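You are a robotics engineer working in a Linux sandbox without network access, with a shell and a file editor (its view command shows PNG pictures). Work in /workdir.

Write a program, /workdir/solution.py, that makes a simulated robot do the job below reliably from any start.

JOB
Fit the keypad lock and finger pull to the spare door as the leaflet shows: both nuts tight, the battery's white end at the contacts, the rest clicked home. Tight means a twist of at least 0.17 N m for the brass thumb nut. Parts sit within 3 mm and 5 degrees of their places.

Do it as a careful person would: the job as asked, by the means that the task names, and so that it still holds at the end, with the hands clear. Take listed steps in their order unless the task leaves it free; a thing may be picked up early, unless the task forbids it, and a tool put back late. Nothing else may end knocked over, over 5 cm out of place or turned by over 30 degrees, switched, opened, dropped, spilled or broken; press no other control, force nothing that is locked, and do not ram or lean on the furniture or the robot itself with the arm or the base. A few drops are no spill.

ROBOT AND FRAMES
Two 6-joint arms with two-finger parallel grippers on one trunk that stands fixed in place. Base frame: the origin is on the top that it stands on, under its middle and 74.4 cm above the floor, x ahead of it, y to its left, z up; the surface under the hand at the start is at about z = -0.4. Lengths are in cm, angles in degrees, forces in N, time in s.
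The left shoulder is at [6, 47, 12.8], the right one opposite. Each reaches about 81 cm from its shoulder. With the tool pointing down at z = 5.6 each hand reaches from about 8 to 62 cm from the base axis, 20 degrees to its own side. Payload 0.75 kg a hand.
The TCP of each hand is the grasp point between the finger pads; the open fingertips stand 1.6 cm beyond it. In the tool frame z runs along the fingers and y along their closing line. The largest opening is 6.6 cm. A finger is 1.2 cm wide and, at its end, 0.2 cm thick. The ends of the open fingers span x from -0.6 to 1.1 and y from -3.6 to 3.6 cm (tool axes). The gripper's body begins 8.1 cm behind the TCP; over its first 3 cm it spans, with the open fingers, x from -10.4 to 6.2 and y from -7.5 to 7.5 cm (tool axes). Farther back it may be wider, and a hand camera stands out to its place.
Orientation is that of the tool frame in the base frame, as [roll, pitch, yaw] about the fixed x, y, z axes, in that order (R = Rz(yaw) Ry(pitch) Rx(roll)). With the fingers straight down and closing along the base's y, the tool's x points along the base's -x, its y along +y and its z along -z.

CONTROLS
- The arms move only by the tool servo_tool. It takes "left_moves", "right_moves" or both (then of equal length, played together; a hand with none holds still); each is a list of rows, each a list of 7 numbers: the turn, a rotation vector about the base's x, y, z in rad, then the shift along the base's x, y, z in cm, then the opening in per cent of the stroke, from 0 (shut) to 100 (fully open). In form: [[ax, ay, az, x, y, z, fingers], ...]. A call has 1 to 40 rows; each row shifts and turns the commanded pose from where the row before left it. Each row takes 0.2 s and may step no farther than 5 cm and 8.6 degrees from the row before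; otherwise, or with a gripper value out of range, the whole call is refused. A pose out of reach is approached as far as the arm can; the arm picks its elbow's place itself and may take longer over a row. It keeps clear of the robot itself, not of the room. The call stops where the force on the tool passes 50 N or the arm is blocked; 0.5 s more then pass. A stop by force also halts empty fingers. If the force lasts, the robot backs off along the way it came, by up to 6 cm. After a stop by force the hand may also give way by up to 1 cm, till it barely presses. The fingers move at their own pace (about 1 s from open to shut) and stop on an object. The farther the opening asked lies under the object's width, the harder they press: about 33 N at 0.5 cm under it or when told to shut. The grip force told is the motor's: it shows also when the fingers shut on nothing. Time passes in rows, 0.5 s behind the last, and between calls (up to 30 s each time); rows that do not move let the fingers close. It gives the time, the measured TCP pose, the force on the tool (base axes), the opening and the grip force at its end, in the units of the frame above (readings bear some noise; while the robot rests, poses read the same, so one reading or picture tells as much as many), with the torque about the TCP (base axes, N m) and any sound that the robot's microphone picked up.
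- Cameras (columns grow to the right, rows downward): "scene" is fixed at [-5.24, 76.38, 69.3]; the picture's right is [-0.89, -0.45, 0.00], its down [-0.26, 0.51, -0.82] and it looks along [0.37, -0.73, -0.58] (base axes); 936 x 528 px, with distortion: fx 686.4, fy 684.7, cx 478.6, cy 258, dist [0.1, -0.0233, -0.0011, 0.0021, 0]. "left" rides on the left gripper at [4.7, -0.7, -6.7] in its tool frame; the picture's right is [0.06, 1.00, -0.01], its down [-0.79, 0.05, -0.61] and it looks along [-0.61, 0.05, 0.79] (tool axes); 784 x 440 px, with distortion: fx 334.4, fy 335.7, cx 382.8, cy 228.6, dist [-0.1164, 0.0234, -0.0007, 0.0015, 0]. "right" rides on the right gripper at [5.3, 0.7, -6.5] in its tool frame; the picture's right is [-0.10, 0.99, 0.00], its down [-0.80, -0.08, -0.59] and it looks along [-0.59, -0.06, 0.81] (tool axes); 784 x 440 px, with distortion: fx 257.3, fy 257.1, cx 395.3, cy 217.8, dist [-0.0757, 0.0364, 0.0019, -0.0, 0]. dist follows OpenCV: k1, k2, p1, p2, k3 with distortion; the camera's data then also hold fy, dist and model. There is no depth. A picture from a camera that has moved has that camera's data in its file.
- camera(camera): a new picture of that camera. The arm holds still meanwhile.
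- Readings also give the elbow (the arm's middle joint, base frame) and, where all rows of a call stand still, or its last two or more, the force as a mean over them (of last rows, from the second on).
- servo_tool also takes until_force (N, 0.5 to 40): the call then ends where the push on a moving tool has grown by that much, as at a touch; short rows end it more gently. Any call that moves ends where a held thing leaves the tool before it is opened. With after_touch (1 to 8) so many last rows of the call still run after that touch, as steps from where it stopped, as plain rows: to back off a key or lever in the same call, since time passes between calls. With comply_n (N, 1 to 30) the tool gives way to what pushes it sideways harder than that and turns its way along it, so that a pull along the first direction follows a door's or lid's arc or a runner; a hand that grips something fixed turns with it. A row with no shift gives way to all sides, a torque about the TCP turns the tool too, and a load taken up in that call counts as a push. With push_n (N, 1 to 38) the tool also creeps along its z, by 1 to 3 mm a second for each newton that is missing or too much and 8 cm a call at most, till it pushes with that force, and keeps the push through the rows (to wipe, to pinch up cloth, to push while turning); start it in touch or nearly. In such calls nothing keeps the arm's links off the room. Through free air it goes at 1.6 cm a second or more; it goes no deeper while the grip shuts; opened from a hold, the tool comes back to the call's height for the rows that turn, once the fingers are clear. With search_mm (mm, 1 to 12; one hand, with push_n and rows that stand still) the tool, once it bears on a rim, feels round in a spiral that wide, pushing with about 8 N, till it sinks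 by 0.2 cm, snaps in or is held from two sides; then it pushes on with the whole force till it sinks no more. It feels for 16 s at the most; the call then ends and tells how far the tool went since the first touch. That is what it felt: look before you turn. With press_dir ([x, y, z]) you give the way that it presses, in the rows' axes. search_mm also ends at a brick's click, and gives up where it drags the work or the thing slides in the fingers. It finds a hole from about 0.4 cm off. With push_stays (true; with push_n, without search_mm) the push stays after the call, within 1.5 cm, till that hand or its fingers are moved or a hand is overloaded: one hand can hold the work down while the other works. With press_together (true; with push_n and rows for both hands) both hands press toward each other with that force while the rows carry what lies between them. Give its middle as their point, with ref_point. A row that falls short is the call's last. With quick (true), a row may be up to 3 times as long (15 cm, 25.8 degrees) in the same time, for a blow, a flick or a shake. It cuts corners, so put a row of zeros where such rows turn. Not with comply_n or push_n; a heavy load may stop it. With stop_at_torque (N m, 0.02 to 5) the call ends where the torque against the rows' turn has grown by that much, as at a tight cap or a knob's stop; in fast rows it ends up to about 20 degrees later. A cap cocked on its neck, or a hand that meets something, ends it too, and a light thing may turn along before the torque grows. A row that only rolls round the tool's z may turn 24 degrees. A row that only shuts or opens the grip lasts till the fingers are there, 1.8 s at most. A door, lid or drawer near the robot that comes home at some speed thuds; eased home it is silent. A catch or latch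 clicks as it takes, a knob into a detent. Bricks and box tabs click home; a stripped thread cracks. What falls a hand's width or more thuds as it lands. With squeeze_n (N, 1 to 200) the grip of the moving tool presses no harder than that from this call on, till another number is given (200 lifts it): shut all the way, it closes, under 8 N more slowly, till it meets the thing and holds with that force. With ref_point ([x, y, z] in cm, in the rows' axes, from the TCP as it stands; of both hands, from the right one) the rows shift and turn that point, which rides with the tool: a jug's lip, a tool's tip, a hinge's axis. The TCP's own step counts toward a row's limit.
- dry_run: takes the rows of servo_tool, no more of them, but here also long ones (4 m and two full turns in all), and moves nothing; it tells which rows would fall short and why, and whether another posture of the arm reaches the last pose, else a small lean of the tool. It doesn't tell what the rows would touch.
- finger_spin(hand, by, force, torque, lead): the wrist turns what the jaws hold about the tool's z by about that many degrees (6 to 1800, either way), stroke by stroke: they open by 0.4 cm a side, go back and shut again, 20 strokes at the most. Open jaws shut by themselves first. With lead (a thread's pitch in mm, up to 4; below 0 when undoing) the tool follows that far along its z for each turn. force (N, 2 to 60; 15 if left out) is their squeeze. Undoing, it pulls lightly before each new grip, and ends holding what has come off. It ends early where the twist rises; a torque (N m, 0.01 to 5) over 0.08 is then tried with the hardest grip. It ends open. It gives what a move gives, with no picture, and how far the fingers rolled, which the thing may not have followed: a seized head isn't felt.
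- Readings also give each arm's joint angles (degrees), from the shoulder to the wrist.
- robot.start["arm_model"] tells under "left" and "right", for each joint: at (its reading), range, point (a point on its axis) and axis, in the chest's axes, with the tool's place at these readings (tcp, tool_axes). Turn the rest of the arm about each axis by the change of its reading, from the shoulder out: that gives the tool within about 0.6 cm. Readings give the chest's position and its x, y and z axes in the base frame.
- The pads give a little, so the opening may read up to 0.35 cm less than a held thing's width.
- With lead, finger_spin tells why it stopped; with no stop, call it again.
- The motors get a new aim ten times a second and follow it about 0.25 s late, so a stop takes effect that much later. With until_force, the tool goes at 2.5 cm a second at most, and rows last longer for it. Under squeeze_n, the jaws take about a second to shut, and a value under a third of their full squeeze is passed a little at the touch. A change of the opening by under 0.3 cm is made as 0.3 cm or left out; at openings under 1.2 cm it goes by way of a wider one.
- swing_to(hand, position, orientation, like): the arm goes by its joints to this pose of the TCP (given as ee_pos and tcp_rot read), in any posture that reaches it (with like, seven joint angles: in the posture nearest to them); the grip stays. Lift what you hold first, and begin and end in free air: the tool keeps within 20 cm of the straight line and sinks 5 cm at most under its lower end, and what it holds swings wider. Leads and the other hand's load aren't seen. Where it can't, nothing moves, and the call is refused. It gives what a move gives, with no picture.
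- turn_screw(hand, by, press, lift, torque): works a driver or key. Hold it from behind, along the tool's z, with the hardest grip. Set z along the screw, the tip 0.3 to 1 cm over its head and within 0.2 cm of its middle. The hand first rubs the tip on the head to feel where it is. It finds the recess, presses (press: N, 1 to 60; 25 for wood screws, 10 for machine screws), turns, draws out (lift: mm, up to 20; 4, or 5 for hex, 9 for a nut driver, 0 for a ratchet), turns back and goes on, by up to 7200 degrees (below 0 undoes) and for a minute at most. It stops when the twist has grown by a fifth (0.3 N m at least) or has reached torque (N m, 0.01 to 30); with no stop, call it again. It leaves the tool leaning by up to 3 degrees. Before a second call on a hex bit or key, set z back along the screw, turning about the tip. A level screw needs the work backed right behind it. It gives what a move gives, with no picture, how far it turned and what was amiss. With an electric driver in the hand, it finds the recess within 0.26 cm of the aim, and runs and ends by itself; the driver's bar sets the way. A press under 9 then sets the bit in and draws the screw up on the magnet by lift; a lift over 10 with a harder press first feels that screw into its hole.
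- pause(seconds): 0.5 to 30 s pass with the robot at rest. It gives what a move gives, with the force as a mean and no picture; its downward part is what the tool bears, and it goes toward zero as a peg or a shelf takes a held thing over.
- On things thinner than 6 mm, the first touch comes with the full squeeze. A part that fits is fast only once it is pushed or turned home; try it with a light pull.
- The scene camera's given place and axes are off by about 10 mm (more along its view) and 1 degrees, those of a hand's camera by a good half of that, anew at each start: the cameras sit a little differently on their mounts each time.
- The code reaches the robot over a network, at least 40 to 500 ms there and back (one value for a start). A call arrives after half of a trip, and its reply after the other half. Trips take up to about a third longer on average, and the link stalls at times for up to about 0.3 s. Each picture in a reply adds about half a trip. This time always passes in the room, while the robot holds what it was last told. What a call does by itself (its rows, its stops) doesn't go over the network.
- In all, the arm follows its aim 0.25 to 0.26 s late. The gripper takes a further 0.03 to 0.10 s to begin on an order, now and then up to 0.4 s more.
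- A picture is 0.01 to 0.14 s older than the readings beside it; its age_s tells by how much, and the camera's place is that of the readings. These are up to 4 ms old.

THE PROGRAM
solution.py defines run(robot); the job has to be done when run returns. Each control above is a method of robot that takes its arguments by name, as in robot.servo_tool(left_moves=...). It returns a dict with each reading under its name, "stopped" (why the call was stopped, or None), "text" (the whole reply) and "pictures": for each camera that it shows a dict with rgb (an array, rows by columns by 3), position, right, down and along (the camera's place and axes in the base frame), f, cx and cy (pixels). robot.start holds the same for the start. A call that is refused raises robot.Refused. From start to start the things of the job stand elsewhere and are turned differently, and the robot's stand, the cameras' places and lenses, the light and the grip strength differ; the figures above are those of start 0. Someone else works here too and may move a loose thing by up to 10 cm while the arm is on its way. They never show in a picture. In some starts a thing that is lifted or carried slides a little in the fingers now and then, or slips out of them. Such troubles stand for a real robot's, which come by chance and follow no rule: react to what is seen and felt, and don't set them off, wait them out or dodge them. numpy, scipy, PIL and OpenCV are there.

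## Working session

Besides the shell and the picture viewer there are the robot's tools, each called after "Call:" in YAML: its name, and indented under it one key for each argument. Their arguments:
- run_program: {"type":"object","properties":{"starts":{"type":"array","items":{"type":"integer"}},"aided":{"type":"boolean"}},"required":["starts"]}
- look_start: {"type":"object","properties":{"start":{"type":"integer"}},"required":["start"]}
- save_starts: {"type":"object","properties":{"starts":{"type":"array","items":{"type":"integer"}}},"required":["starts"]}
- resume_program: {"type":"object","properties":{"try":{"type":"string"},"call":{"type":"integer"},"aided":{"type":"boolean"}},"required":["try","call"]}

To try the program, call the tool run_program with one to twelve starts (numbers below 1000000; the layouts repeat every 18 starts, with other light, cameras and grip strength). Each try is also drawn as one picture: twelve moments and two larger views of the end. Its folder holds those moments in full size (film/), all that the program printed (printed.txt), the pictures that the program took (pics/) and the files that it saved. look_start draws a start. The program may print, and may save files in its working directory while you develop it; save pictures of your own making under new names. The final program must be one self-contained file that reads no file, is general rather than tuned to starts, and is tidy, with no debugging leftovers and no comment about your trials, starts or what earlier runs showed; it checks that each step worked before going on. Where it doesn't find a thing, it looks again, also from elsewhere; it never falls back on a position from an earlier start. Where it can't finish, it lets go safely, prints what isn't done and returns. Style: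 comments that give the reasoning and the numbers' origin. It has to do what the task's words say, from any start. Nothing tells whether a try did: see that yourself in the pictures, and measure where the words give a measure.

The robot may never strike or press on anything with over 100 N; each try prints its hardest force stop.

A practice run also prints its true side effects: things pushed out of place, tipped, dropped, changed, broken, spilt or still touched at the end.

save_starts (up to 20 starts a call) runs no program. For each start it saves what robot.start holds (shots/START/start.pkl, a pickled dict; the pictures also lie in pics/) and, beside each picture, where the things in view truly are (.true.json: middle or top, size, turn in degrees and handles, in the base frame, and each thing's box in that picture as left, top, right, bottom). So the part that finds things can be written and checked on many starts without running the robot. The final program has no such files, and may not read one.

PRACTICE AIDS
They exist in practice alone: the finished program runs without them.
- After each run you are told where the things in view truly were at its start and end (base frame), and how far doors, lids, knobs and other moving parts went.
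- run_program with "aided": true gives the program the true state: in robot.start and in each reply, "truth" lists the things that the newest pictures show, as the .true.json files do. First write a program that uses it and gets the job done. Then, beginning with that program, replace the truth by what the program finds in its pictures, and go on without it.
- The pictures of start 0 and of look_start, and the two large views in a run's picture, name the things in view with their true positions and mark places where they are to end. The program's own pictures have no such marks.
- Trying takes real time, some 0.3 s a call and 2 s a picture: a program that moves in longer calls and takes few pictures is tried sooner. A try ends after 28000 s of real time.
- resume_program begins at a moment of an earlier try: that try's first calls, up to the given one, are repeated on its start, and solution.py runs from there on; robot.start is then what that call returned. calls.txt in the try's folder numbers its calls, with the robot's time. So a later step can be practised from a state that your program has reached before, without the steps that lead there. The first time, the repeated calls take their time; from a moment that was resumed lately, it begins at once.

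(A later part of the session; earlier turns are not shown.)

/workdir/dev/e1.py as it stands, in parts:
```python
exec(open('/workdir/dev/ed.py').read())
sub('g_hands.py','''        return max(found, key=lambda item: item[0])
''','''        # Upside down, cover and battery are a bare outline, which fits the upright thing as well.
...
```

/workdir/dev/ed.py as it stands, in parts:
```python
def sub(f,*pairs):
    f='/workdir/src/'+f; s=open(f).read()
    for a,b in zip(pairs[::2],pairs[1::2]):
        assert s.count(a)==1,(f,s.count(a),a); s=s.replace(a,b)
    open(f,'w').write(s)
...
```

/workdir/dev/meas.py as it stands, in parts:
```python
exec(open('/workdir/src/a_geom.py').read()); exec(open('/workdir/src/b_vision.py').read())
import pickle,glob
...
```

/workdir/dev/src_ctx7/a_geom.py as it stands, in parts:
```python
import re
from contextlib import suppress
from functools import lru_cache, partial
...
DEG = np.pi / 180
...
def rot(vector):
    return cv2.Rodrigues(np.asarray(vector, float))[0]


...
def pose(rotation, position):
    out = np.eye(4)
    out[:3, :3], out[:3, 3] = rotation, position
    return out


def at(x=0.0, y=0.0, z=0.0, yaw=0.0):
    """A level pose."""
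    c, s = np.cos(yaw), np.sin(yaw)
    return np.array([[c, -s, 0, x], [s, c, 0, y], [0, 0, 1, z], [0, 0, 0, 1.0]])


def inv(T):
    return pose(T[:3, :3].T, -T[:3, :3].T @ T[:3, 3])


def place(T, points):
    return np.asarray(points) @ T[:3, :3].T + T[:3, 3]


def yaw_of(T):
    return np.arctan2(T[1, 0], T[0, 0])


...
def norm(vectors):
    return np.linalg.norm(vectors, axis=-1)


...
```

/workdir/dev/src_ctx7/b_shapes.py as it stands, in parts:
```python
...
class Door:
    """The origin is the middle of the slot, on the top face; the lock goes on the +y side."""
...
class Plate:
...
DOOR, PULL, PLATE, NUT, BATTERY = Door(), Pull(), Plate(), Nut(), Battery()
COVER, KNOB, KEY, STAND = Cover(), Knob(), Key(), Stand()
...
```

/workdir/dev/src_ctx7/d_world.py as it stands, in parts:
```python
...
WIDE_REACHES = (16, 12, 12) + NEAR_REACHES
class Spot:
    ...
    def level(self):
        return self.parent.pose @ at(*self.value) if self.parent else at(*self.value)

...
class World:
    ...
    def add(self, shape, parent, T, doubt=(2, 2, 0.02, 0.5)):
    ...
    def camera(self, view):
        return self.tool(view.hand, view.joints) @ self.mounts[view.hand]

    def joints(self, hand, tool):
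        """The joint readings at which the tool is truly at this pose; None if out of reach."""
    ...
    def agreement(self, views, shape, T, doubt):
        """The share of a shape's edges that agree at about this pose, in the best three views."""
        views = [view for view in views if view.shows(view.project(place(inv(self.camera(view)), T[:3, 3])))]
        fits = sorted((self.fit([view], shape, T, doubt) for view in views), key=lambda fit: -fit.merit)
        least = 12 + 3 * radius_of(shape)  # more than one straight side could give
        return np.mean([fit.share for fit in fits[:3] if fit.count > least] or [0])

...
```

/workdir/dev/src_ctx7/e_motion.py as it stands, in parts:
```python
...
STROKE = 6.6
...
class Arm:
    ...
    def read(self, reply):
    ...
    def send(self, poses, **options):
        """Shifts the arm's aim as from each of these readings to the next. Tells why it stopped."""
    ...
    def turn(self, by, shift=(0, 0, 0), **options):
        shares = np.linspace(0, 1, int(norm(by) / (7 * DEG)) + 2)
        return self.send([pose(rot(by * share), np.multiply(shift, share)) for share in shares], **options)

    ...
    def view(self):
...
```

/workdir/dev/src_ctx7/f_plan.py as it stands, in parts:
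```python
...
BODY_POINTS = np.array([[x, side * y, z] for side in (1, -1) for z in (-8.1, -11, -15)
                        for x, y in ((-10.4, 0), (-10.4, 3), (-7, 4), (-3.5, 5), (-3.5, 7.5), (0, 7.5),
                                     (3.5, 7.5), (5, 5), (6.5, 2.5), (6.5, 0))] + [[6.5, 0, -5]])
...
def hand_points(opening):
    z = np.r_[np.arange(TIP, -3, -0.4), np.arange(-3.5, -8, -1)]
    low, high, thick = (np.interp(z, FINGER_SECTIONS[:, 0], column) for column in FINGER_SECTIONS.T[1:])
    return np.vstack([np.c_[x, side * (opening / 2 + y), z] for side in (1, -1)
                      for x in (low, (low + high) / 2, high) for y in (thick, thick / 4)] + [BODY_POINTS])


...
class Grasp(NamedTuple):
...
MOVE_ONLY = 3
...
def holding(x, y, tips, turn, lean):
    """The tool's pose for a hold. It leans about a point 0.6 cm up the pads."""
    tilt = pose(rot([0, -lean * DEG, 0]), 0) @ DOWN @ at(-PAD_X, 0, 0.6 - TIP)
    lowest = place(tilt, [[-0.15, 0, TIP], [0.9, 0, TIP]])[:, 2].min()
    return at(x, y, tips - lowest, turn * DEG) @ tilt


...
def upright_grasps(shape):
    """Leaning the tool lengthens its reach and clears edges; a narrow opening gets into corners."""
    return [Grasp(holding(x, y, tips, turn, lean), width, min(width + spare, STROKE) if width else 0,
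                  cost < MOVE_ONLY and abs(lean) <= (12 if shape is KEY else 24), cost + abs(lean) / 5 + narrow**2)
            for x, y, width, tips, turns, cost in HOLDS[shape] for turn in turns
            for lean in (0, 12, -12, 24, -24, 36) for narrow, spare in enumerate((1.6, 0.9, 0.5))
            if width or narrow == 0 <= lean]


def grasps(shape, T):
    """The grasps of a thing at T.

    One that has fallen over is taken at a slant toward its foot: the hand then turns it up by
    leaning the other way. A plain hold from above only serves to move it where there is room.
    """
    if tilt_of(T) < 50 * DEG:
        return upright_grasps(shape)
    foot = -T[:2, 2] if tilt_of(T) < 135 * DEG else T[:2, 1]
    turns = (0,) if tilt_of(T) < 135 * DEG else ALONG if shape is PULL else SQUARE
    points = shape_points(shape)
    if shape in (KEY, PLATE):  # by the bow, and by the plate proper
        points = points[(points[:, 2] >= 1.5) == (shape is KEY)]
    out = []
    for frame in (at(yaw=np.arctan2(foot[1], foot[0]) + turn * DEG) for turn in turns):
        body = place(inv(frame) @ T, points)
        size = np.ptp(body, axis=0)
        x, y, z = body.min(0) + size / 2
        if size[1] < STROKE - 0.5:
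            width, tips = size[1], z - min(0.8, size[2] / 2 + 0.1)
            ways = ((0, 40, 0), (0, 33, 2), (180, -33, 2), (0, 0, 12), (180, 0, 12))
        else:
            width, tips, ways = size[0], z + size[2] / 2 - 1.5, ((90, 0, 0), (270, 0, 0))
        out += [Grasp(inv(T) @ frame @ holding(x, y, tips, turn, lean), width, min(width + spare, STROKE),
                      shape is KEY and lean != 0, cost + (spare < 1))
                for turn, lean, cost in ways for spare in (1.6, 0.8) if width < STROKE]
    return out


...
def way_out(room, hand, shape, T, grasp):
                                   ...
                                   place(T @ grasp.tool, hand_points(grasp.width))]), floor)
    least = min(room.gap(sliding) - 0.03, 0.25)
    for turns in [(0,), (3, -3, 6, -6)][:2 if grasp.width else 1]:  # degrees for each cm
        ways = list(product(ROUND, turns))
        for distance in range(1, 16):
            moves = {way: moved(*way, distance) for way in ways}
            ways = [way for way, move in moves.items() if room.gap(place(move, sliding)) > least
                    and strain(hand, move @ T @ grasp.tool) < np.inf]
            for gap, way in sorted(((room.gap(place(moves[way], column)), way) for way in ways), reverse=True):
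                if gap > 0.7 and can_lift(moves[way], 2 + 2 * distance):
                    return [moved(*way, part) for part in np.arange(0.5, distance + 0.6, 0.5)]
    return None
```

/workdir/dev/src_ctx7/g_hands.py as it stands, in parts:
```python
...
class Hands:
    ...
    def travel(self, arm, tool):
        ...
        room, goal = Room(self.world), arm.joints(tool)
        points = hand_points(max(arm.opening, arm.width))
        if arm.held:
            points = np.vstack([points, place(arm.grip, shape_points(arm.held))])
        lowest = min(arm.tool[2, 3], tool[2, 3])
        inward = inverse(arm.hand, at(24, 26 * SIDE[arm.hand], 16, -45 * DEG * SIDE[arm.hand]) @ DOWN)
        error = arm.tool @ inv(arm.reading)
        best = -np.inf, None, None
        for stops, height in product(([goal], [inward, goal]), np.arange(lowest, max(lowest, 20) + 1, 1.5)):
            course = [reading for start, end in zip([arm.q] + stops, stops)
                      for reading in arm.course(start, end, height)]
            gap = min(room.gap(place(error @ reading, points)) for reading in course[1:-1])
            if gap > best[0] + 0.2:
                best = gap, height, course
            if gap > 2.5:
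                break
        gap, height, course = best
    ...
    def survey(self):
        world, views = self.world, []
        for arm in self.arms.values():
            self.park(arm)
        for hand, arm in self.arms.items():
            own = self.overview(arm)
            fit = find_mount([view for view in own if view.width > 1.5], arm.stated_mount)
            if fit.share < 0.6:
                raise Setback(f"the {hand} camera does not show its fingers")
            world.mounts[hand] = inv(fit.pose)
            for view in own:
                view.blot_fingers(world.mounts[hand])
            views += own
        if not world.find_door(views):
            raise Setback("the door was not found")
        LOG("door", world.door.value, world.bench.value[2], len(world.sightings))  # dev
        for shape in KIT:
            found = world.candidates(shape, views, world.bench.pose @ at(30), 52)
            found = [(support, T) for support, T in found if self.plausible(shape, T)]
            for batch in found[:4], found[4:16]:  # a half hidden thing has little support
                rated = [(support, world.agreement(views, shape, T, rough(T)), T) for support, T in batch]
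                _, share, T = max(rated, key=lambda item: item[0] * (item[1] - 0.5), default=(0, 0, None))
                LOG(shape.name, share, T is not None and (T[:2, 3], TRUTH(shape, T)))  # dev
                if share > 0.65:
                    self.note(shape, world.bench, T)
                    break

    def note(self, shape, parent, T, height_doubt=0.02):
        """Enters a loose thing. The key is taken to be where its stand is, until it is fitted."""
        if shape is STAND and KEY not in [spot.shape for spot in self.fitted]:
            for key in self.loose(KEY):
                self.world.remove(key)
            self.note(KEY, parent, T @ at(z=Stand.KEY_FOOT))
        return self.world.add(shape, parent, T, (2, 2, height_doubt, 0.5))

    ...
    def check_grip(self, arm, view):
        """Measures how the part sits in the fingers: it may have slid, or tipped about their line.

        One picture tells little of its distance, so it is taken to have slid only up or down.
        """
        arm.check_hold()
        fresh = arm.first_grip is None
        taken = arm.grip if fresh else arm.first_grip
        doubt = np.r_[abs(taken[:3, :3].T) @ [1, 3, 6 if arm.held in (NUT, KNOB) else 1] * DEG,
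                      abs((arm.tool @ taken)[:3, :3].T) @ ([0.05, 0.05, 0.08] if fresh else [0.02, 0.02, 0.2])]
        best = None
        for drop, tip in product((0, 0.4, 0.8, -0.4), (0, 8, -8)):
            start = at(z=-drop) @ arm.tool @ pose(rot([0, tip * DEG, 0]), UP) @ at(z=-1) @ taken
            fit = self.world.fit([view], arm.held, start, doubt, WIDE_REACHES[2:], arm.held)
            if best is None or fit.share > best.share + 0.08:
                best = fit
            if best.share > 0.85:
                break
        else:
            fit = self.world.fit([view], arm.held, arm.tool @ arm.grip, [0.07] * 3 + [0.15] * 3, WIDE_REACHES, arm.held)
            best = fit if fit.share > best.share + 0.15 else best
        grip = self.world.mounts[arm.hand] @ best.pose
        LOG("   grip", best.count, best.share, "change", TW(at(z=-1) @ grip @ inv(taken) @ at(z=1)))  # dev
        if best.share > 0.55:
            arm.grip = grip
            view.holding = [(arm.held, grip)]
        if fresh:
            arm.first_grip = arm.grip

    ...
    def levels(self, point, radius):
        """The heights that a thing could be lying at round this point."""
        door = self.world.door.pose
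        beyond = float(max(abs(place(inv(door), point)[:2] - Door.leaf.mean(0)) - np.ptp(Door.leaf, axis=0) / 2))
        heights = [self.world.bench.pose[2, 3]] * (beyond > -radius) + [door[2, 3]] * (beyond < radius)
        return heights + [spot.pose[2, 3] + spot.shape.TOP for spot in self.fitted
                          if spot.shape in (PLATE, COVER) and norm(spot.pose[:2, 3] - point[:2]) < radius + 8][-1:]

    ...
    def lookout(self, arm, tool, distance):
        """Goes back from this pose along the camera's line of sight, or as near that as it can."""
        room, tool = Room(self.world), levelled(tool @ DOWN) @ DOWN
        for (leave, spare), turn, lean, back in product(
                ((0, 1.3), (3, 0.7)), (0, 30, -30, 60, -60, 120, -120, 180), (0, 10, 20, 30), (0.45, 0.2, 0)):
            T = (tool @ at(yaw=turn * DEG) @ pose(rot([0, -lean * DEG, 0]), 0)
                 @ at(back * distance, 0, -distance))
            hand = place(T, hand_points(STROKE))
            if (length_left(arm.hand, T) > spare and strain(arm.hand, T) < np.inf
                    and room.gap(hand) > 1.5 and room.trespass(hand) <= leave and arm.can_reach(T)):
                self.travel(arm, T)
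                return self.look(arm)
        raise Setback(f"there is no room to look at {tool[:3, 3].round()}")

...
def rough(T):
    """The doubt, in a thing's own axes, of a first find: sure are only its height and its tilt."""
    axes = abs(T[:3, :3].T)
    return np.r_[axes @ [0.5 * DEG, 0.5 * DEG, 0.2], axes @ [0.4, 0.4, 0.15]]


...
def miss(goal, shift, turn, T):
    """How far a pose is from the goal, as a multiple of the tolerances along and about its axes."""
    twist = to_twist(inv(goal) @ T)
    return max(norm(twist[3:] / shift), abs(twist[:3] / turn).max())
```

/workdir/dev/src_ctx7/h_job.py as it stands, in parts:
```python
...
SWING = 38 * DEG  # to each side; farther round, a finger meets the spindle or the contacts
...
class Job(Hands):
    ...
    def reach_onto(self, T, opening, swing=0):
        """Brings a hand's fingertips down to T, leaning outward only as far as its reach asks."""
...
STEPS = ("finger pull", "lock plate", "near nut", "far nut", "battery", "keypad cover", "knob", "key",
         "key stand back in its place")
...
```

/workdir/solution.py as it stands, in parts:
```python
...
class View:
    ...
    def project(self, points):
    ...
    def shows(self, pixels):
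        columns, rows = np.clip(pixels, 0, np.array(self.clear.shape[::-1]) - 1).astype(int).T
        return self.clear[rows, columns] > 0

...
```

```bash
cd /workdir && cat src/h_job.py
```

```text
# ------------------------------------------------------------------------------------------
# The job, in the leaflet's order.
# ------------------------------------------------------------------------------------------


class Seat(NamedTuple):
    """Where a part goes. Heights are those of the part above its final place."""
    parent: Spot
    local: np.ndarray  # the part's final pose on the parent
    mouth: float  # the height at which a part that is off to one side is stopped
    clear: float  # the height from which it is free to move sideways
    rest: float = 0  # the height down to which the fingers can bring it
    thumb: tuple = None  # if it clicks home: a point on it where a fingertip may press

    @property
    def pose(self):
        return self.parent.pose @ self.local


PLAY = 0.08  # about half of what the lead-ins of the kit's parts take up
# The aims of successive tries, round where the seat is seen.
NUDGES = 0.13 * np.array([(0, 0), (0, 0), (1, 0), (-1, 0), (0, 1), (0, -1), (0, 0), (2, 0), (-2, 0)])
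PUSHES = (10, 17, 24, 30, 35, 40)  # N; a catch takes 32 at most, and the arm stops at 50
SWING = 38 * DEG  # to each side; farther round, a finger meets the spindle or the contacts
TIGHT = 0.17  # N m, as the job asks


class Job(Hands):
    def __init__(self, robot):
        super().__init__(robot)
        self.stand_home = None  # where the key's stand belongs, while it is away from there
        self.tried = []  # the tool's poses in the grasps so far; a new try should differ

    def attempt(self, step, *arguments):
        """Does a step, and after a setback backs off and does it anew."""
        for tries in range(8):
            try:
                return step(*arguments)
            except Setback as setback:
                why = str(setback)
                print(f"Trying again: {why}.")
                LOG("  !!", why)  # dev
                self.back_off(keep=tries % 2 == 0)
        raise Impasse(why)

    def back_off(self, keep=False):
        """Lifts both hands clear. A part that is not to be kept in hand is set down on the door."""
        for arm in self.arms.values():
            try:
                arm.relax()
                if not arm.held and arm.width > arm.opening + 0.2:
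                    self.let_go(arm)
                arm.rise(min(arm.tool[2, 3] + 4, self.world.bench.pose[2, 3] + 18), 0.5)
                if arm.held and not keep:
                    self.put(arm, *self.relay(arm))
            except Setback as why:
                print(f"While backing off, {why}.")
                LOG("  !!! backing off", why)  # dev

    def choose(self, spot, goals):
        """The spot, arm and grasp to take a thing with, and whether they bring it to a goal."""
        room, choices = Room(self.world, [spot] + self.mates(spot.shape)), []
        in_stand = spot.shape is KEY and tilt_of(spot.pose) < 20 * DEG
        for arm, grasp in product(self.arms.values(), grasps(spot.shape, spot.pose)):
            cost = grasp_cost(room, arm.hand, spot.shape, spot.pose, grasp)
            if cost < np.inf:
                there = min(strain(arm.hand, at(z=4) @ T @ grasp.tool) for T in goals)
                direct = grasp.fits and there < np.inf
                detour = 20 if spot.parent is self.world.door else 7
                cost += there + grasp.cost if direct else detour
                cost += 3 * sum(miss(T, [1] * 3, 10 * DEG, spot.pose @ grasp.tool) < 1 for T in self.tried)
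                if direct or not in_stand:
                    choices.append((cost, arm, grasp, direct))
        for _, arm, grasp, direct in sorted(choices, key=lambda choice: choice[0])[:60]:
            slide = self.slide_for(arm, spot, grasp)
            if slide is not None and arm.can_reach(spot.pose @ grasp.tool):
                return spot, arm, grasp, direct
        if not in_stand:
            self.lose(spot, "cannot be got from where it lies")
        # The key cannot stand by itself, so it changes hands together with its stand.
        return *self.choose(self.locate(STAND), [self.world.door.pose @ at(-12)])[:3], False

    def slide_for(self, arm, spot, grasp):
        """The way out from under the door; if need be, one that nudges other parts of the kit."""
        if spot.parent is self.world.door or spot.shape is KEY and tilt_of(spot.pose) < 1:
            return []
        for nudged in ([], self.loose(NUT, KNOB, BATTERY), self.loose(NUT, KNOB, BATTERY, COVER, PLATE)):
            room = Room(self.world, [spot] + self.mates(spot.shape) + nudged)
            slide = way_out(room, arm.hand, spot.shape, spot.pose, grasp)
            if slide is not None:
                return slide
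        return None

    def relay(self, arm, most=70 * DEG):
        """A free place for the held thing, at best on the door where both arms reach: (parent, pose)."""
        world, room, choices = self.world, Room(self.world), []
        lying = righted(arm.held, arm.grip, most)
        points = place(lying, shape_points(arm.held))
        around = np.vstack([points + np.c_[unit(points[:, :2]), np.full(len(points), 0.8)],
                            np.c_[disc(7), np.full(24, 0.8)],
                            off_floor(place(lying @ inv(arm.grip), hand_points(arm.width)) - 2 * UP, 0)])
        places = [(world.door, x, y) for x in (-14, -12, -10) for y in range(-16, 10, 2)]
        places += [(world.door, x, -10) for x in (-6, -3, 0)]
        places += [(world.bench, x, y * SIDE[arm.hand]) for x in (30, 35, 40) for y in range(24, 48, 4)]
        for (parent, x, y), turn in product(places, range(0, 360, 30)):
            local = at(x, y, 0, turn * DEG)
            T = parent.pose @ local @ lying
            cost = strain(arm.hand, at(z=3) @ T @ inv(arm.grip))
            cost += max(norm(T[:2, 3] - shoulder[:2]) for shoulder in SHOULDER.values()) / 2
            cost += 2 * T[0, 2] * (T[2, 2] < 0.5)  # a fallen thing's foot should point away
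            if cost < np.inf and place(local, points)[:, 0].min() > -16.5 + 2.5 * (T[2, 2] < 0.99):
                cost += 200 * max(0, 0.3 - room.gap(place(parent.pose @ local, around)))
                choices.append((cost, parent, T))
        return min(choices, key=lambda choice: choice[0])[1:] if choices else self.relay(arm, 0.8 * most)

    def fetch(self, shape, goals):
        """Ends with the thing lifted, in a hand that can bring it to one of these poses."""
        for arm in self.arms.values():
            if arm.held is shape and arm.fits:
                return arm
            if arm.held:
                self.put(arm, *self.relay(arm))
        for _ in range(8):
            spot, arm, grasp, arm.fits = self.choose(self.locate(shape), goals)
            LOG(" fetch", spot.shape.name, arm.hand, arm.fits, spot.pose[:3, 3], TW(grasp.tool @ DOWN))  # dev
            if self.pick_up(arm, spot, grasp):
                if arm.fits:
                    return arm
                self.put(arm, *self.relay(arm))
        raise Setback(f"the {shape.name} could not be brought within reach")

    def pick_up(self, arm, spot, grasp):
        """Lifts a thing. False if it turns out to lie otherwise, or was only dragged clear."""
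        world, shape, was = self.world, spot.shape, spot.pose
        self.make_way_for(arm)
        arm.opening = STROKE
        view = self.lookout(arm, was @ grasp.tool, 7 + 0.65 * radius_of(shape))
        spot = self.spot_again(view, spot, 2.5) or self.spot_again(view, spot, 13) or self.lose(spot)
        room = Room(world, [spot] + self.mates(shape))
        slide = self.slide_for(arm, spot, grasp)
        if (miss(was, [1.5] * 3, 15 * DEG, spot.pose) > 1 or slide is None
                or grasp_cost(room, arm.hand, shape, spot.pose, grasp)
                > grasp_cost(room, arm.hand, shape, was, grasp) + 3):
            return False
        self.tried.append(spot.pose @ grasp.tool)
        self.take(arm, spot, grasp)
        if shape is STAND and self.stand_home is None:
            self.stand_home = spot.level
        if slide and not self.draw_out(arm, spot, grasp, slide):
            return False
        arm.rise(arm.tool[2, 3] + 2, 0.5)
        return True

    def draw_out(self, arm, spot, grasp, slide):
        """Slides a thing over the bench. It is let go again if it sticks, or is only dragged."""
        start = arm.tool
        arm.send([arm.reading] + [forward(arm.hand, arm.joints(move @ start))[0] for move in slide])
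        for twist in (6, -12, 6):  # the pull fills the gap under the door and may be wedged there
            rest = (slide[-1] @ start - arm.tool)[:3, 3]
            if grasp.width and norm(rest) > 1.2 and norm(arm.force) < 28:
                arm.turn(UP * twist * DEG, 0.6 * unit(rest))
                LOG("   worked", rest, arm.force)  # dev
        LOG("   slid", len(slide) / 2, TW(inv(slide[-1] @ start) @ arm.tool), arm.force)  # dev
        if grasp.width and norm(arm.tool[:3, 3] - start[:3, 3]) > norm((slide[-1] @ start - start)[:3, 3]) - 1.2:
            return True
        dragged = arm.tool @ inv(start) @ spot.level
        self.note(spot.shape, spot.parent, at(*dragged[:2, 3], spot.level[2, 3], yaw_of(dragged)) @ spot.tilt)
        arm.relax()
        self.let_go(arm, grasp.opening - arm.width)
        return False

    def fit(self, shape, seat):
        """Brings a part to its seat, presses it home if it clicks, and sees that it sits there."""
        LOG("==", shape.name)  # dev
        turns = np.arange(0, 359, shape.period / DEG) if shape.period else (0, 180, -25, 25, 155, 205)
        seats = [seat._replace(local=seat.local @ at(yaw=turn * DEG)) for turn in turns]
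        arm = self.fetch(shape, [each.pose for each in seats])
        seat = min(seats, key=lambda each: strain(arm.hand, at(z=4) @ each.pose @ inv(arm.grip))
                   + 3 * abs(each.local[0, 1]))
        self.world.heard = ""
        self.lower_into(arm, seat)
        if seat.thumb and not seat.rest:
            self.push_home(arm, arm.grip[:3, 3])
        arm.relax()
        self.let_go(arm)
        for presses in range(4):
            clicked = "snap" in self.world.heard
            spot = self.inspect(arm, shape, seat, clicked)
            # A part that is seen to be down after two full pushes is home, though no click was heard.
            if clicked or not seat.thumb or presses > 1 and spot.value[2] < spot.guess[2] + 0.1:
                return spot
            arm = self.attempt(self.press_on, spot.pose @ at(*seat.thumb))
            self.world.remove(self.fitted.pop())
        self.lose(spot)

    def lower_into(self, arm, seat):
        """Lowers the held part lightly, time and again, until it passes the mouth of its seat."""
        def offset():
            return (inv(seat.pose) @ arm.tool @ arm.grip)[:3, 3]

        def peck(aim):
            hover = seat.pose @ at(*aim, seat.clear + 0.45)
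            turn = np.minimum(2 * DEG, np.array([1, 0.15, PLAY]) / radius_of(arm.held))

            def miss_of(tool):
                return miss(hover, [PLAY, PLAY, 0.3], turn, tool @ arm.grip)

            for _ in range(3):
                arm.settle(hover @ inv(arm.grip), miss_of, 4)
                self.look(arm)
                if miss_of(arm.tool) < 1.4:
                    break
            above = offset()
            LOG("   above", aim, TW(inv(seat.pose) @ arm.tool @ arm.grip), arm.force)  # dev
            arm.sink(above[2] - seat.mouth, seat.mouth - seat.rest + 0.1)
            strays.append(np.clip(offset() - above, -0.15, 0.15)[:2])
            self.look(arm)
            LOG("   down", TW(inv(seat.pose) @ arm.tool @ arm.grip), arm.force, TRUTH(arm.held, arm.tool @ arm.grip))  # dev

        def lift():
            arm.relax()
            arm.shift([0, 0, seat.clear + 1.2 - offset()[2]], 0.3)

        self.travel(arm, at(z=seat.clear + 2.5) @ seat.pose @ inv(arm.grip))
        self.look(arm)
        # Going down, the hand strays about 0.7 mm from its shoulder; each try tells how far here.
        strays = [-0.07 * unit(place(inv(seat.pose), SHOULDER[arm.hand])[:2])]
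        deep = seat.rest + 0.3 * (seat.mouth - seat.rest) + 0.15 * bool(seat.thumb)
        for tries, nudge in enumerate(NUDGES):
            if tries % 4 == 1 and radius_of(arm.held) < 3:
                # A small part's distance from the camera is seen poorly. Set down beside the mouth,
                # it is at a known height, and so at a known place on its line of sight.
                peck([0, 0.7])
                sight = (arm.tool @ (arm.grip - self.world.mounts[arm.hand]))[:3, 3]
                error = sight / sight[2] * np.clip(seat.mouth - offset()[2], -0.4, 0.4)
                mend = at(*error @ arm.tool[:3, :3])
                arm.grip, arm.first_grip, deep = mend @ arm.grip, mend @ arm.first_grip, seat.mouth - 0.24
                LOG("   gauge", error)  # dev
                lift()
            peck(nudge - np.mean(strays, axis=0))
            if "snap" in self.world.heard or offset()[2] < deep and norm(offset()[:2]) < 0.45:
                return
            lift()
        raise Setback(f"the {arm.held.name} does not go into its seat")

    def push_home(self, arm, point):
        """Presses ever harder on this point of the tool, until the catch is heard."""
        for force in PUSHES:
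            if ("snap" in self.world.heard or norm(arm.force) > 41
                    or arm.press(point, [[0, 0, 4 - force]] + [[0, 0, -force]] * 4)):
                break
        LOG("   pushed", arm.force, self.world.heard)  # dev

    def reach_onto(self, T, opening, swing=0):
        """Brings a hand's fingertips down to T, leaning outward only as far as its reach asks."""
        choices = []
        for arm, turn, lean in product(self.arms.values(), (0, np.pi), range(0, 15, 2)):
            axis = unit(np.cross(T[:3, 3] - SHOULDER[arm.hand], UP))
            tool = (pose(rot(axis * lean * DEG) @ T[:3, :3], T[:3, 3]) @ at(yaw=turn) @ DOWN
                    @ at(-PAD_X, 0, -TIP))
            cost = max(strain(arm.hand, tool @ at(z=-2.2, yaw=side * swing)) for side in (-1, 1))
            # A sagging arm has less length than the model, and settling needs a little to spare.
            farther = at(*0.5 * np.cross(UP, axis)) @ tool @ at(z=-2.2)
            choices.append((cost + lean + 100 * (self.world.joints(arm.hand, farther) is None), arm, tool))
        _, arm, tool = min(choices, key=lambda choice: choice[0])
        self.make_way_for(arm)
        arm.set_fingers(opening)
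        self.travel(arm, tool @ at(z=-4))
        hover = tool @ at(z=-2.2)
        arm.settle(hover, partial(miss, hover, [0.2, 0.15, 0.4], 2 * DEG), 5)
        arm.shift(tool[:3, 2] * (inv(arm.tool) @ tool)[2, 3], 0.35)
        return arm, tool

    def press_on(self, T):
        arm, _ = self.reach_onto(at(z=-0.2) @ T, 0)
        self.push_home(arm, [0.35, 0, TIP])
        arm.relax()
        arm.rise(arm.tool[2, 3] + 4, 0.5)
        return arm

    def inspect(self, arm, shape, seat, clicked):
        """Measures a part on its seat from two sides. One that does not sit there is sought anew."""
        world = self.world
        spot = world.add(shape, seat.parent, seat.pose @ at(z=0.6 * (shape is NUT)), (0.1, 0.1, 0.2, 0.03))
        self.fitted.append(spot)
        self.make_way_for(arm)
        tool = at(*spot.pose[:2, 3], spot.pose[2, 3] + shape.face, yaw_of(arm.tool @ DOWN)) @ DOWN
        arm.opening = STROKE
        views = [self.lookout(arm, tool @ at(yaw=turn * DEG * SIDE[arm.hand]), distance)
                 for distance, turn in ((7, 0), (10, 45))]
        share = max(world.sight(view, spot).share for view in views)
        LOG("  seated", shape.name, share, spot.value - spot.guess, TRUTH(shape, spot.pose))  # dev
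        if not clicked and (share < 0.6 or norm((spot.value - spot.guess)[:3]) > 0.5):
            self.lose(self.fitted.pop())
        return spot

    def tighten(self, nut):
        """Runs a nut down in short strokes with a light grip, then draws it tight with a hard one."""
        opening = 4.2  # a finger that brushed the nut on the way back would undo the stroke
        arm, tool = self.reach_onto(nut.parent.pose @ at(*nut.value[:2], Plate.TOP + 0.65), opening, SWING)
        axis = arm.reading[:3, 2]  # one for all strokes, or the aim would come to lean
        frictions, back, stiff, tight = [], SWING, False, False
        for stroke in range(60):
            # The joints creep with every stroke, so the way back also brings the hand into line.
            drift = place(tool, [PAD_X, 0, 0]) - place(arm.tool, [PAD_X / 2, 0, 0])
            start = -back / 4 if stiff else -back
            arm.turn(axis * (start - yaw_of(inv(tool) @ arm.tool)), 0.25 * drift * (abs(drift) > 0.1))
            frictions.append(abs(arm.twist))
            arm.set_fingers(0, squeeze_n=200 if stiff else 16)
            if abs(arm.width - 2.4) > 0.3:  # a finger has caught on the spindle or the contacts
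                back -= 7 * DEG
            elif stiff:
                stiff, tight = False, self.draw_tight(arm, axis, np.median(frictions))
            else:
                arm.turn(axis * (SWING - yaw_of(inv(tool) @ arm.tool)), stop_at_torque=0.5)
                # The thread takes some 29 strokes; after that the pads may be slipping unfelt.
                stiff = arm.twist > np.median(frictions) + 0.08 or stroke > 31
            if stroke % 12 == 0 or stiff: LOG("   stroke", stroke, TW(inv(tool) @ arm.tool), arm.force, arm.width, arm.twist)  # dev
            if tight or back < 0:
                break
            arm.set_fingers(opening, squeeze_n=200)
        arm.set_fingers(opening, squeeze_n=200)
        self.let_go(arm, 0)
        if not tight:
            raise Setback("the thumb nut did not come tight")

    def draw_tight(self, arm, axis, friction):
        """Keeps the wrist wound up against the nut. True if that takes the torque that is asked.

        The pads creep, so part of the twist is gone by the time that it is read: each step winds
        up by as much as has proved needed to keep one and a half times the torque.
        """
        twists, wind = [0] * 6, TIGHT
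        for step in range(40):
            arm.turn(axis * wind * 100 / STIFFNESS[5])
            twists.append(arm.twist - friction)
            wind = np.clip(wind + 0.4 * (1.5 * TIGHT - twists[-1]), 0.02, 0.6)
            lasting = np.mean(twists[-6:])
            if lasting > TIGHT + 0.035 or step > 12 and lasting < 0.1:  # tight, or still turning
                break
        LOG("   twist", np.array(twists[6:]), friction, wind)  # dev
        return lasting > TIGHT + 0.035  # over twice the noise of that mean

    def return_stand(self):
        if self.stand_home is not None:
            LOG("== return stand")  # dev
            self.put(self.fetch(STAND, [self.stand_home]), self.world.bench, self.stand_home)
            self.stand_home = None

    def assemble(self):
        """Does the leaflet's steps, and yields after each."""
        self.attempt(self.survey)
        for shape in KIT:  # nothing is begun while a part is missing
            self.attempt(self.locate, shape)
        door = self.world.door
        fit = partial(self.attempt, self.fit)
        # The fingertips meet the door before the pull is down, so it is pressed in afterwards.
        yield fit(PULL, Seat(door, at(z=-1.55), 1.55, 1.55, 0.6, thumb=(0, 0, 0.45)))
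        plate = fit(PLATE, Seat(door, at(0, Door.LOCK_Y), Door.STUD_TOP, Door.STUD_TOP))
        yield plate
        for x in (-Door.STUD_X, Door.STUD_X):
            # A nut drops over the stud's plain tip and rests on the thread, 0.6 cm up.
            nut = fit(NUT, Seat(plate, at(x, 0, Plate.TOP), 1.2, 1.2, 0.6))
            yield self.attempt(self.tighten, nut)
        yield fit(BATTERY, Seat(plate, at(Plate.FRAME_X, 0, Plate.TOP), 0.6, 0.7, thumb=(0, 0, 1.75)))
        yield fit(COVER, Seat(plate, at(z=0.3), 0.7, 1.5, thumb=(-1, 0, Cover.TOP)))
        knob = fit(KNOB, Seat(plate, at(Plate.SPINDLE_X, 0, 3.35), 1.05, 1.05, thumb=(0, 0.6, 2.5)))
        yield knob
        yield fit(KEY, Seat(knob, at(z=1.45), 1.05, 1.2, thumb=(0, 0, 3.85)))
        yield self.attempt(self.return_stand)


STEPS = ("finger pull", "lock plate", "near nut", "far nut", "battery", "keypad cover", "knob", "key",
         "key stand back in its place")


def run(robot):
    job, done = Job(robot), 0
    try:
        for _ in job.assemble():
            done += 1
    except (Impasse, robot.Refused) as why:
        print(f"Stopping: {why}.")
        LOG("  !!!! stop", why)  # dev
    try:
        job.back_off()
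        for arm in job.arms.values():
            job.park(arm)
    except (Setback, Impasse, robot.Refused) as why:
        print(f"The hands could not be parked: {why}.")
    print("Not done: " + ", ".join(STEPS[done:]) + "." if STEPS[done:] else "The lock and the pull are fitted.")
```

```bash
cd /workdir && cat src/d_world.py && sed -n 220,235p src/b_shapes.py
```

```text
# ------------------------------------------------------------------------------------------
# The world. The hands are not where the motors read them, by up to 6 degrees. But the error
# repeats: it is that of arms whose links are each set a little askew. So one least-squares fit
# to all pictures so far finds those errors together with the places of the things.
# ------------------------------------------------------------------------------------------

LINK_DOUBT = np.array([[0.5 * DEG] * 3 + [0.2] * 3] * 6 + [[0.3 * DEG] * 3 + [0.1] * 3])
LINK_DOUBT[range(1, 7), (2, 1, 1, 0, 1, 2)] = 3 * DEG  # about each joint's own axis
LINK_DOUBT = LINK_DOUBT.ravel()
VIEW_DOUBT = np.array([0.05 * DEG] * 3 + [0.015] * 3)  # what such a model leaves unexplained
NEAR_REACHES = (8, 6, 4, 3, 2, 2)  # how far, in pixels, edges are sought in each round of a fit
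WIDE_REACHES = (16, 12, 12) + NEAR_REACHES


class Spot:
    """Where a shape stands: x, y, z and yaw on a parent spot, and how far each may be off."""

    def __init__(self, shape, parent, guess, doubt):
        self.shape, self.parent = shape, parent
        self.guess, self.doubt = np.array(guess, float), np.array(doubt, float)
        self.value = self.guess.copy()
        self.tilt = np.eye(4)

    @property
    def level(self):
        return self.parent.pose @ at(*self.value) if self.parent else at(*self.value)

    @property
    def pose(self):
        return self.level @ self.tilt


class World:
    def __init__(self):
        self.mounts = {}
        self.errors = {hand: np.zeros(42) for hand in SIDE}
        self.bench = Spot(None, None, [0, 0, -0.4, 0], [1e-3, 1e-3, 1, 1e-5])
        self.door = None
        self.spots = [self.bench]  # all that ever were, for their pictures still tell of the arms
        self.present = []
        self.lost = {}  # the shapes that have to be sought, and where each was last
        self.heard = ""  # the sounds since this was last cleared
        self.sightings = []
        self.covariance = np.diag(self.doubts()**2)

    def doubts(self):
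        return np.concatenate([LINK_DOUBT, LINK_DOUBT] + [spot.doubt for spot in self.spots])

    def add(self, shape, parent, T, doubt=(2, 2, 0.02, 0.5)):
        local = inv(parent.pose) @ T
        doubt = [*doubt[:3], doubt[3] if shape.period else 1e-4]
        spot = Spot(shape, parent, [*local[:3, 3], yaw_of(local)], doubt)
        spot.tilt = inv(spot.level) @ T
        self.spots.append(spot)
        self.present.append(spot)
        self.covariance = block_diag(self.covariance, np.diag(spot.doubt**2))
        return spot

    def remove(self, spot):
        self.present = [other for other in self.present if other is not spot]

    def frames(self, hand, q):
        """The true frames of the arm's foot and six links; the last is the tool's."""
        side = SIDE[hand]
        links = [at(*SHOULDER[hand]), at(yaw=-side * q[0]), pose(rot([0, q[1], 0]), 0),
                 pose(rot([0, q[2] - np.pi / 2, 0]), UPPER_ARM),
                 pose(rot([-side * q[3], 0, 0]), [FOREARM, 0, 0]), pose(rot([0, q[4], 0]), 0),
                 pose(rot([-side * q[5], 0, 0]) @ FLANGE_TO_TOOL, [HAND, 0, 0])]
        errors = self.errors[hand].reshape(7, 6)
        return list(accumulate((link @ from_twist(e) for link, e in zip(links, errors)), np.matmul))

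    def tool(self, hand, q):
        return self.frames(hand, q)[-1]

    def camera(self, view):
        return self.tool(view.hand, view.joints) @ self.mounts[view.hand]

    def joints(self, hand, tool):
        """The joint readings at which the tool is truly at this pose; None if out of reach."""
        nominal = tool
        for _ in range(2):
            q = inverse(hand, nominal)
            if q is None:
                return None
            nominal = tool @ inv(self.tool(hand, q)) @ nominal
        for _ in range(4):
            miss = to_twist(inv(self.tool(hand, q)) @ tool)
            q = q + np.clip(np.linalg.lstsq(jacobian(hand, q), miss, rcond=1e-4)[0], -0.2, 0.2)
        return q if norm(miss[3:]) < 0.1 and all(q > JOINT_LOW) and all(q < JOINT_HIGH) else None

    def slopes(self, hand, frames, spot):
        """How the spot's pose, as that hand's camera sees it, changes with all the unknowns."""
        out = np.zeros((6, len(self.covariance)))
        back = inv(spot.pose)
        first = 0 if hand == "left" else 42
        out[:, first:first + 42] = -np.hstack([adjoint(back @ frame) for frame in frames])
        while spot:
            first = 84 + 4 * self.spots.index(spot)
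            out[:, first:first + 4] = adjoint(
                back @ spot.level @ at(yaw=-spot.value[3]))[:, [3, 4, 5, 2]]
            spot = spot.parent
        return out

    def solve(self, latest, rounds=2, robust=True):
        """Fits everything; pictures from postures like that of the latest view count most."""
        for _ in range(rounds):
            offsets = np.concatenate([self.errors["left"], self.errors["right"]]
                                     + [spot.value - spot.guess for spot in self.spots])
            normal, slope = np.diag(self.doubts()**-2), offsets / self.doubts()**2
            known = {}
            for hand, joints, spot, fit in self.sightings:
                if id(joints) not in known:
                    known[id(joints)] = self.frames(hand, joints)
                frames = known[id(joints)]
                in_tool = inv(frames[-1]) @ spot.pose
                misfit = fit.root @ to_twist(inv(self.mounts[hand] @ fit.pose) @ in_tool) - fit.target
                unlike = min(norm(joints - latest.joints), 1) if hand == latest.hand else 1
                blur = fit.root @ adjoint(inv(in_tool)) * VIEW_DOUBT * (1 + 3 * unlike)
                weight = np.linalg.inv(np.eye(6) + blur @ blur.T)
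                if robust:  # a false sighting must not drag the rest along
                    weight /= 1 + misfit @ weight @ misfit / 16
                rows = fit.root @ self.slopes(hand, frames, spot)
                used = np.flatnonzero(rows.any(0))
                rows = rows[:, used]
                normal[np.ix_(used, used)] += rows.T @ weight @ rows
                slope[used] += rows.T @ weight @ misfit
            self.covariance = np.linalg.inv(normal)
            step = self.covariance @ slope
            self.errors["left"] -= step[:42]
            self.errors["right"] -= step[42:84]
            for spot, change in zip(self.spots, step[84:].reshape(-1, 4)):
                spot.value -= change

    def fit(self, views, shape, T, doubt, reaches=NEAR_REACHES, own=None):
        """Fits a shape that is expected at T, leaving out the edges that other things hide."""
        def edges(view, eye):
            others = [(spot.shape, spot.pose) for spot in self.present if spot is not own]
            others += [(held, self.tool(view.hand, view.joints) @ grip)
                       for held, grip in view.holding if held is not own]
            rows = shape.edges(eye)
            for other, where in others:
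                shift = inv(where) @ T
                # What a thing stands on or in touches its edges and must not count as hiding them.
                margin = -0.1 if other is DOOR or shift[2, 3] > 0.25 else 0.12
                rows = rows[~hidden(place(shift, rows[:, :3]), place(shift, eye), other.solids, margin)]
            return rows

        camera = self.camera(views[0])
        shots = [(view, inv(self.camera(view)) @ camera, partial(edges, view)) for view in views]
        turns = [1, 1, 1 if shape.period else 1e-4, 1, 1, 1]
        fit = Fit(shots, inv(camera) @ T, np.multiply(doubt, turns), reaches)
        fit.root = fit.root * turns
        return fit

    def sight(self, view, spot, reaches=NEAR_REACHES):
        """Fits a spot's shape in a view, with as much freedom as there is doubt about it."""
        slopes = self.slopes(view.hand, self.frames(view.hand, view.joints), spot)
        doubt = np.sqrt(np.diag(slopes @ self.covariance @ slopes.T)) + 5 * VIEW_DOUBT
        return self.fit([view], spot.shape, spot.pose, doubt, reaches, spot)

    def agreement(self, views, shape, T, doubt):
        """The share of a shape's edges that agree at about this pose, in the best three views."""
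        views = [view for view in views if view.shows(view.project(place(inv(self.camera(view)), T[:3, 3])))]
        fits = sorted((self.fit([view], shape, T, doubt) for view in views), key=lambda fit: -fit.merit)
        least = 12 + 3 * radius_of(shape)  # more than one straight side could give
        return np.mean([fit.share for fit in fits[:3] if fit.count > least] or [0])

    def record(self, view, spot, fit):
        self.sightings.append((view.hand, view.joints, spot, fit))

    def seek(self, view, shape, centre, radius, spread=np.pi, ignore=()):
        """Likely poses of a shape, looking past the fingers and the things already known."""
        camera, mask = self.camera(view), view.clear.copy()
        for spot in self.present:
            for polygon, low, high in spot.shape.solids:
                if spot not in ignore and spot.pose[2, 3] + high > centre[2, 3] + 0.5:
                    heights = (high,) if spot is self.door else (low, high)
                    corners = [[*xy, z] for xy in polygon[::1 + len(polygon) // 9] for z in heights]
                    view.blot(mask, place(inv(camera) @ spot.pose, corners))
        return seek(view, mask, camera, shape, centre, radius, spread)

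    def find_door(self, views):
        """Finds the door, and by it the arms' errors. True if both hands have seen it well."""
        ahead = self.bench.pose @ at(34, 0, Door.HEIGHT)  # where both arms can work
        best = {}
        for view in views:
            for _, T in self.seek(view, DOOR, ahead, 16, 30 * DEG)[:1]:
                fit = self.fit([view], DOOR, T, [4 * DEG] * 3 + [2] * 3, WIDE_REACHES)
                if fit.share > 0.8 and fit.merit > best.get(view.hand, [40])[0]:
                    best[view.hand] = fit.merit, view, T, fit
        if len(best) < 2:
            return False
        self.door = self.add(DOOR, self.bench, best["left"][2], (5, 5, 0.05, 0.3))
        for _, view, _, fit in best.values():
            self.record(view, self.door, fit)
        self.solve(view, 4, robust=False)
        for hand, (_, first, _, _) in best.items():
            rest = [view for view in views if view.hand == hand and view is not first]
            for view in sorted(rest, key=lambda view: norm(view.joints - first.joints)):
                fit = self.sight(view, self.door, WIDE_REACHES)
                if fit.share > 0.75 and fit.count > 30:
                    self.record(view, self.door, fit)
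                    self.solve(view, robust=False)
        return True

    def candidates(self, shape, views, centre, radius, ignore=()):
        """(support, pose) where the views agree on a shape that lies as at centre; the best first."""
        if tilt_of(centre) > DEG:
            tipped = Tipped(shape, centre[:3, :3])
            found = self.candidates(tipped, views, centre @ inv(tipped.inner), radius, ignore)
            return [(support, T @ tipped.inner) for support, T in found]
        found = [self.seek(view, shape, centre, radius, ignore=ignore)[:40] for view in views]
        found = [each for each in found if each]
        if not found:
            return []
        poses = [T for each in found for _, T in each]
        places = np.array([[*T[:2, 3], yaw_of(T)] for T in poses])
        support = np.array([0.01 * score for each in found for score, _ in each])
        for each in found:
            apart = places[:, None] - [[*T[:2, 3], yaw_of(T)] for _, T in each]
            turn = wrap(apart[..., 2], shape.period) if shape.period else 0
            alike = np.exp(-(norm(apart[..., :2]) / 1.2)**2 - (turn / 0.6)**2)
            support += (alike * [max(score - 0.25, 0)**2 for score, _ in each]).max(1)
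        out = []
        for i in np.argsort(-support):
            if all(norm(places[i, :2] - T[:2, 3]) > 1.2 for _, T in out):
                out.append((np.sqrt(support[i]), poses[i]))
        return out


    name, face, period, cell = "key", 3.0, np.pi, 0.15
    PADDING = 0.28
    core = (rect(1.83, 0.04), 1.78, 3.59)
    corners = np.array([[0.915 * x, 0, 2.685 + 0.905 * z, 0.707 * x, 0, -0.707 * z, x, 0, z, RED, 0.1, 1]
                        for x in (-1, 1) for z in (-1, 1)])
    solids = [(rect(2.4, 0.6), 1.5, 3.87), (rect(0.8, 0.2), 0, 1.5)]
    blade = np.vstack([line([-0.41, 0, 0], [0.41, 0, 0], -UP, ANY, 0.2)]
                      + [line([x, 0, low], [x, 0, high], [x, 0, 0], ANY, 0.2)
                         for half, low, high in ((0.41, 0, 1.1), (0.62, 1.1, 1.5)) for x in (-half, half)])

    def edges(self, eye):
        front = np.r_[0, np.sign(eye[1]), np.zeros(10)]
        rows = np.vstack([silhouette(*self.core, eye, RED, 0.15), self.corners])
        outward = unit(np.cross(rows[:, 3:6], rows[:, :3] - eye))
        rows[:, 6:9] = outward * np.sign((outward * rows[:, 6:9]).sum(1))[:, None]
        rows[:, :3] += self.PADDING * rows[:, 6:9]
```

```bash
cd /workdir && cat > /tmp/e.py <<'EOF'
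exec(open('/workdir/dev/ed.py').read())
sub('a_geom.py','import re\n','''"""Fits the keypad lock and the finger pull to the spare door.

The leaflet's order is: finger pull, lock plate, two thumb nuts, battery, keypad cover, knob, key.

Each part is found by fitting a model of its edges to the hand cameras' pictures. The same fits tell
how far the soft arms are from where their motors read them, which brings a held part to within a
millimetre of its seat. The rest is done by feel: a part is lowered lightly until it passes the
seat's mouth, pressed until its catch is heard, and then measured where it sits. A part that slips,
falls or is moved is sought again, set upright if need be, and fitted anew.

Lengths are in cm, forces in N and angles in rad, unless a line says otherwise.
"""

import re
''')
sub('b_shapes.py','''                         for half, low, high in ((0.41, 0, 1.1), (0.62, 1.1, 1.5)) for x in (-half, half)])''',
'''                         for half, low, high in ((0.41, 0, 1.1), (0.62, 1.1, 1.5))
                         for x in (-half, half)])''')
sub('d_world.py','''        views = [view for view in views if view.shows(view.project(place(inv(self.camera(view)), T[:3, 3])))]''',
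'''        views = [view for view in views
                 if view.shows(view.project(place(inv(self.camera(view)), T[:3, 3])))]''')
sub('e_motion.py','''        return self.send([pose(rot(by * share), np.multiply(shift, share)) for share in shares], **options)''',
'''        poses = [pose(rot(by * share), np.multiply(shift, share)) for share in shares]
        return self.send(poses, **options)''')
sub('f_plan.py','''    return np.vstack([np.c_[x, side * (opening / 2 + y), z] for side in (1, -1)
                      for x in (low, (low + high) / 2, high) for y in (thick, thick / 4)] + [BODY_POINTS])''',
'''    fingers = [np.c_[x, side * (opening / 2 + y), z] for side in (1, -1)
               for x in (low, (low + high) / 2, high) for y in (thick, thick / 4)]
    return np.vstack(fingers + [BODY_POINTS])''',
'''    return [Grasp(holding(x, y, tips, turn, lean), width, min(width + spare, STROKE) if width else 0,
                  cost < MOVE_ONLY and abs(lean) <= (12 if shape is KEY else 24), cost + abs(lean) / 5 + narrow**2)''',
'''    most = 12 if shape is KEY else 24  # the lean with which a part can still be pressed home
    return [Grasp(holding(x, y, tips, turn, lean), width, min(width + spare, STROKE) if width else 0,
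                  cost < MOVE_ONLY and abs(lean) <= most, cost + abs(lean) / 5 + narrow**2)''',
'''        out += [Grasp(inv(T) @ frame @ holding(x, y, tips, turn, lean), width, min(width + spare, STROKE),
                      shape is KEY and lean != 0, cost + (spare < 1))''',
'''        out += [Grasp(inv(T) @ frame @ holding(x, y, tips, turn, lean), width,
                      min(width + spare, STROKE), shape is KEY and lean != 0, cost + (spare < 1))''',
'''            for gap, way in sorted(((room.gap(place(moves[way], column)), way) for way in ways), reverse=True):''',
'''            gaps = [(room.gap(place(moves[way], column)), way) for way in ways]
            for gap, way in sorted(gaps, reverse=True):''')
sub('g_hands.py','''        for stops, height in product(([goal], [inward, goal]), np.arange(lowest, max(lowest, 20) + 1, 1.5)):''',
'''        heights = np.arange(lowest, max(lowest, 20) + 1, 1.5)
        for stops, height in product(([goal], [inward, goal]), heights):''',
'''                rated = [(support, world.agreement(views, shape, T, rough(T)), T) for support, T in batch]
                _, share, T = max(rated, key=lambda item: item[0] * (item[1] - 0.5), default=(0, 0, None))''',
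'''                rated = [(support, world.agreement(views, shape, T, rough(T)), T)
                         for support, T in batch]
                _, share, T = max(rated or [(0, 0, None)], key=lambda item: item[0] * (item[1] - 0.5))''',
'''        doubt = np.r_[abs(taken[:3, :3].T) @ [1, 3, 6 if arm.held in (NUT, KNOB) else 1] * DEG,
                      abs((arm.tool @ taken)[:3, :3].T) @ ([0.05, 0.05, 0.08] if fresh else [0.02, 0.02, 0.2])]''',
'''        slides = [0.05, 0.05, 0.08] if fresh else [0.02, 0.02, 0.2]
        doubt = np.r_[abs(taken[:3, :3].T) @ [1, 3, 6 if arm.held in (NUT, KNOB) else 1] * DEG,
                      abs((arm.tool @ taken)[:3, :3].T) @ slides]''',
'''            fit = self.world.fit([view], arm.held, arm.tool @ arm.grip, [0.07] * 3 + [0.15] * 3, WIDE_REACHES, arm.held)''',
'''            doubt = [0.07] * 3 + [0.15] * 3
            fit = self.world.fit([view], arm.held, arm.tool @ arm.grip, doubt, WIDE_REACHES, arm.held)''',
'''        beyond = float(max(abs(place(inv(door), point)[:2] - Door.leaf.mean(0)) - np.ptp(Door.leaf, axis=0) / 2))
        heights = [self.world.bench.pose[2, 3]] * (beyond > -radius) + [door[2, 3]] * (beyond < radius)
        return heights + [spot.pose[2, 3] + spot.shape.TOP for spot in self.fitted
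                          if spot.shape in (PLATE, COVER) and norm(spot.pose[:2, 3] - point[:2]) < radius + 8][-1:]''',
'''        from_middle = abs(place(inv(door), point)[:2] - Door.leaf.mean(0))
        beyond = float(max(from_middle - np.ptp(Door.leaf, axis=0) / 2))
        heights = [self.world.bench.pose[2, 3]] * (beyond > -radius) + [door[2, 3]] * (beyond < radius)
        tops = [spot.pose[2, 3] + spot.shape.TOP for spot in self.fitted
                if spot.shape in (PLATE, COVER) and norm(spot.pose[:2, 3] - point[:2]) < radius + 8]
        return heights + tops[-1:]''',
'''        for (leave, spare), turn, lean, back in product(
                ((0, 1.3), (3, 0.7)), (0, 30, -30, 60, -60, 120, -120, 180), (0, 10, 20, 30), (0.45, 0.2, 0)):''',
'''        margins, turns = ((0, 1.3), (3, 0.7)), (0, 30, -30, 60, -60, 120, -120, 180)
        for (leave, spare), turn, lean, back in product(margins, turns, (0, 10, 20, 30), (0.45, 0.2, 0)):''')
sub('h_job.py','''                cost += 3 * sum(miss(T, [1] * 3, 10 * DEG, spot.pose @ grasp.tool) < 1 for T in self.tried)''',
'''                tool = spot.pose @ grasp.tool
                cost += 3 * sum(miss(T, [1] * 3, 10 * DEG, tool) < 1 for T in self.tried)''',
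'''        if grasp.width and norm(arm.tool[:3, 3] - start[:3, 3]) > norm((slide[-1] @ start - start)[:3, 3]) - 1.2:
            return True
        dragged = arm.tool @ inv(start) @ spot.level
        self.note(spot.shape, spot.parent, at(*dragged[:2, 3], spot.level[2, 3], yaw_of(dragged)) @ spot.tilt)''',
'''        gone, planned = (norm((end - start)[:3, 3]) for end in (arm.tool, slide[-1] @ start))
        if grasp.width and gone > planned - 1.2:
            return True
        dragged = arm.tool @ inv(start) @ spot.level
        lying = at(*dragged[:2, 3], spot.level[2, 3], yaw_of(dragged)) @ spot.tilt
        self.note(spot.shape, spot.parent, lying)''',
'''                arm.grip, arm.first_grip, deep = mend @ arm.grip, mend @ arm.first_grip, seat.mouth - 0.24''',
'''                arm.grip, arm.first_grip = mend @ arm.grip, mend @ arm.first_grip
                deep = seat.mouth - 0.24''',
'''            choices.append((cost + lean + 100 * (self.world.joints(arm.hand, farther) is None), arm, tool))''',
'''            cost += lean + 100 * (self.world.joints(arm.hand, farther) is None)
            choices.append((cost, arm, tool))''',
'''        spot = world.add(shape, seat.parent, seat.pose @ at(z=0.6 * (shape is NUT)), (0.1, 0.1, 0.2, 0.03))''',
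'''        expected = seat.pose @ at(z=seat.rest if shape is NUT else 0)
        spot = world.add(shape, seat.parent, expected, (0.1, 0.1, 0.2, 0.03))''',
'''        arm, tool = self.reach_onto(nut.parent.pose @ at(*nut.value[:2], Plate.TOP + 0.65), opening, SWING)''',
'''        tips = nut.parent.pose @ at(*nut.value[:2], Plate.TOP + 0.65)
        arm, tool = self.reach_onto(tips, opening, SWING)''',
'''    print("Not done: " + ", ".join(STEPS[done:]) + "." if STEPS[done:] else "The lock and the pull are fitted.")''',
'''    undone = ", ".join(STEPS[done:])
    print(f"Not done: {undone}." if undone else "The lock and the pull are fitted.")''')
EOF
python /tmp/e.py && python dev/build.py final && awk 'length>105' solution.py; wc -l solution.py; grep -n "LOG\|TRUTH\|VIEW(\|_D\b" solution.py | head; python -m pyflakes solution.py 2>&1 | head
```

```text
2151 solution.py
python3.13: No module named pyflakes
```

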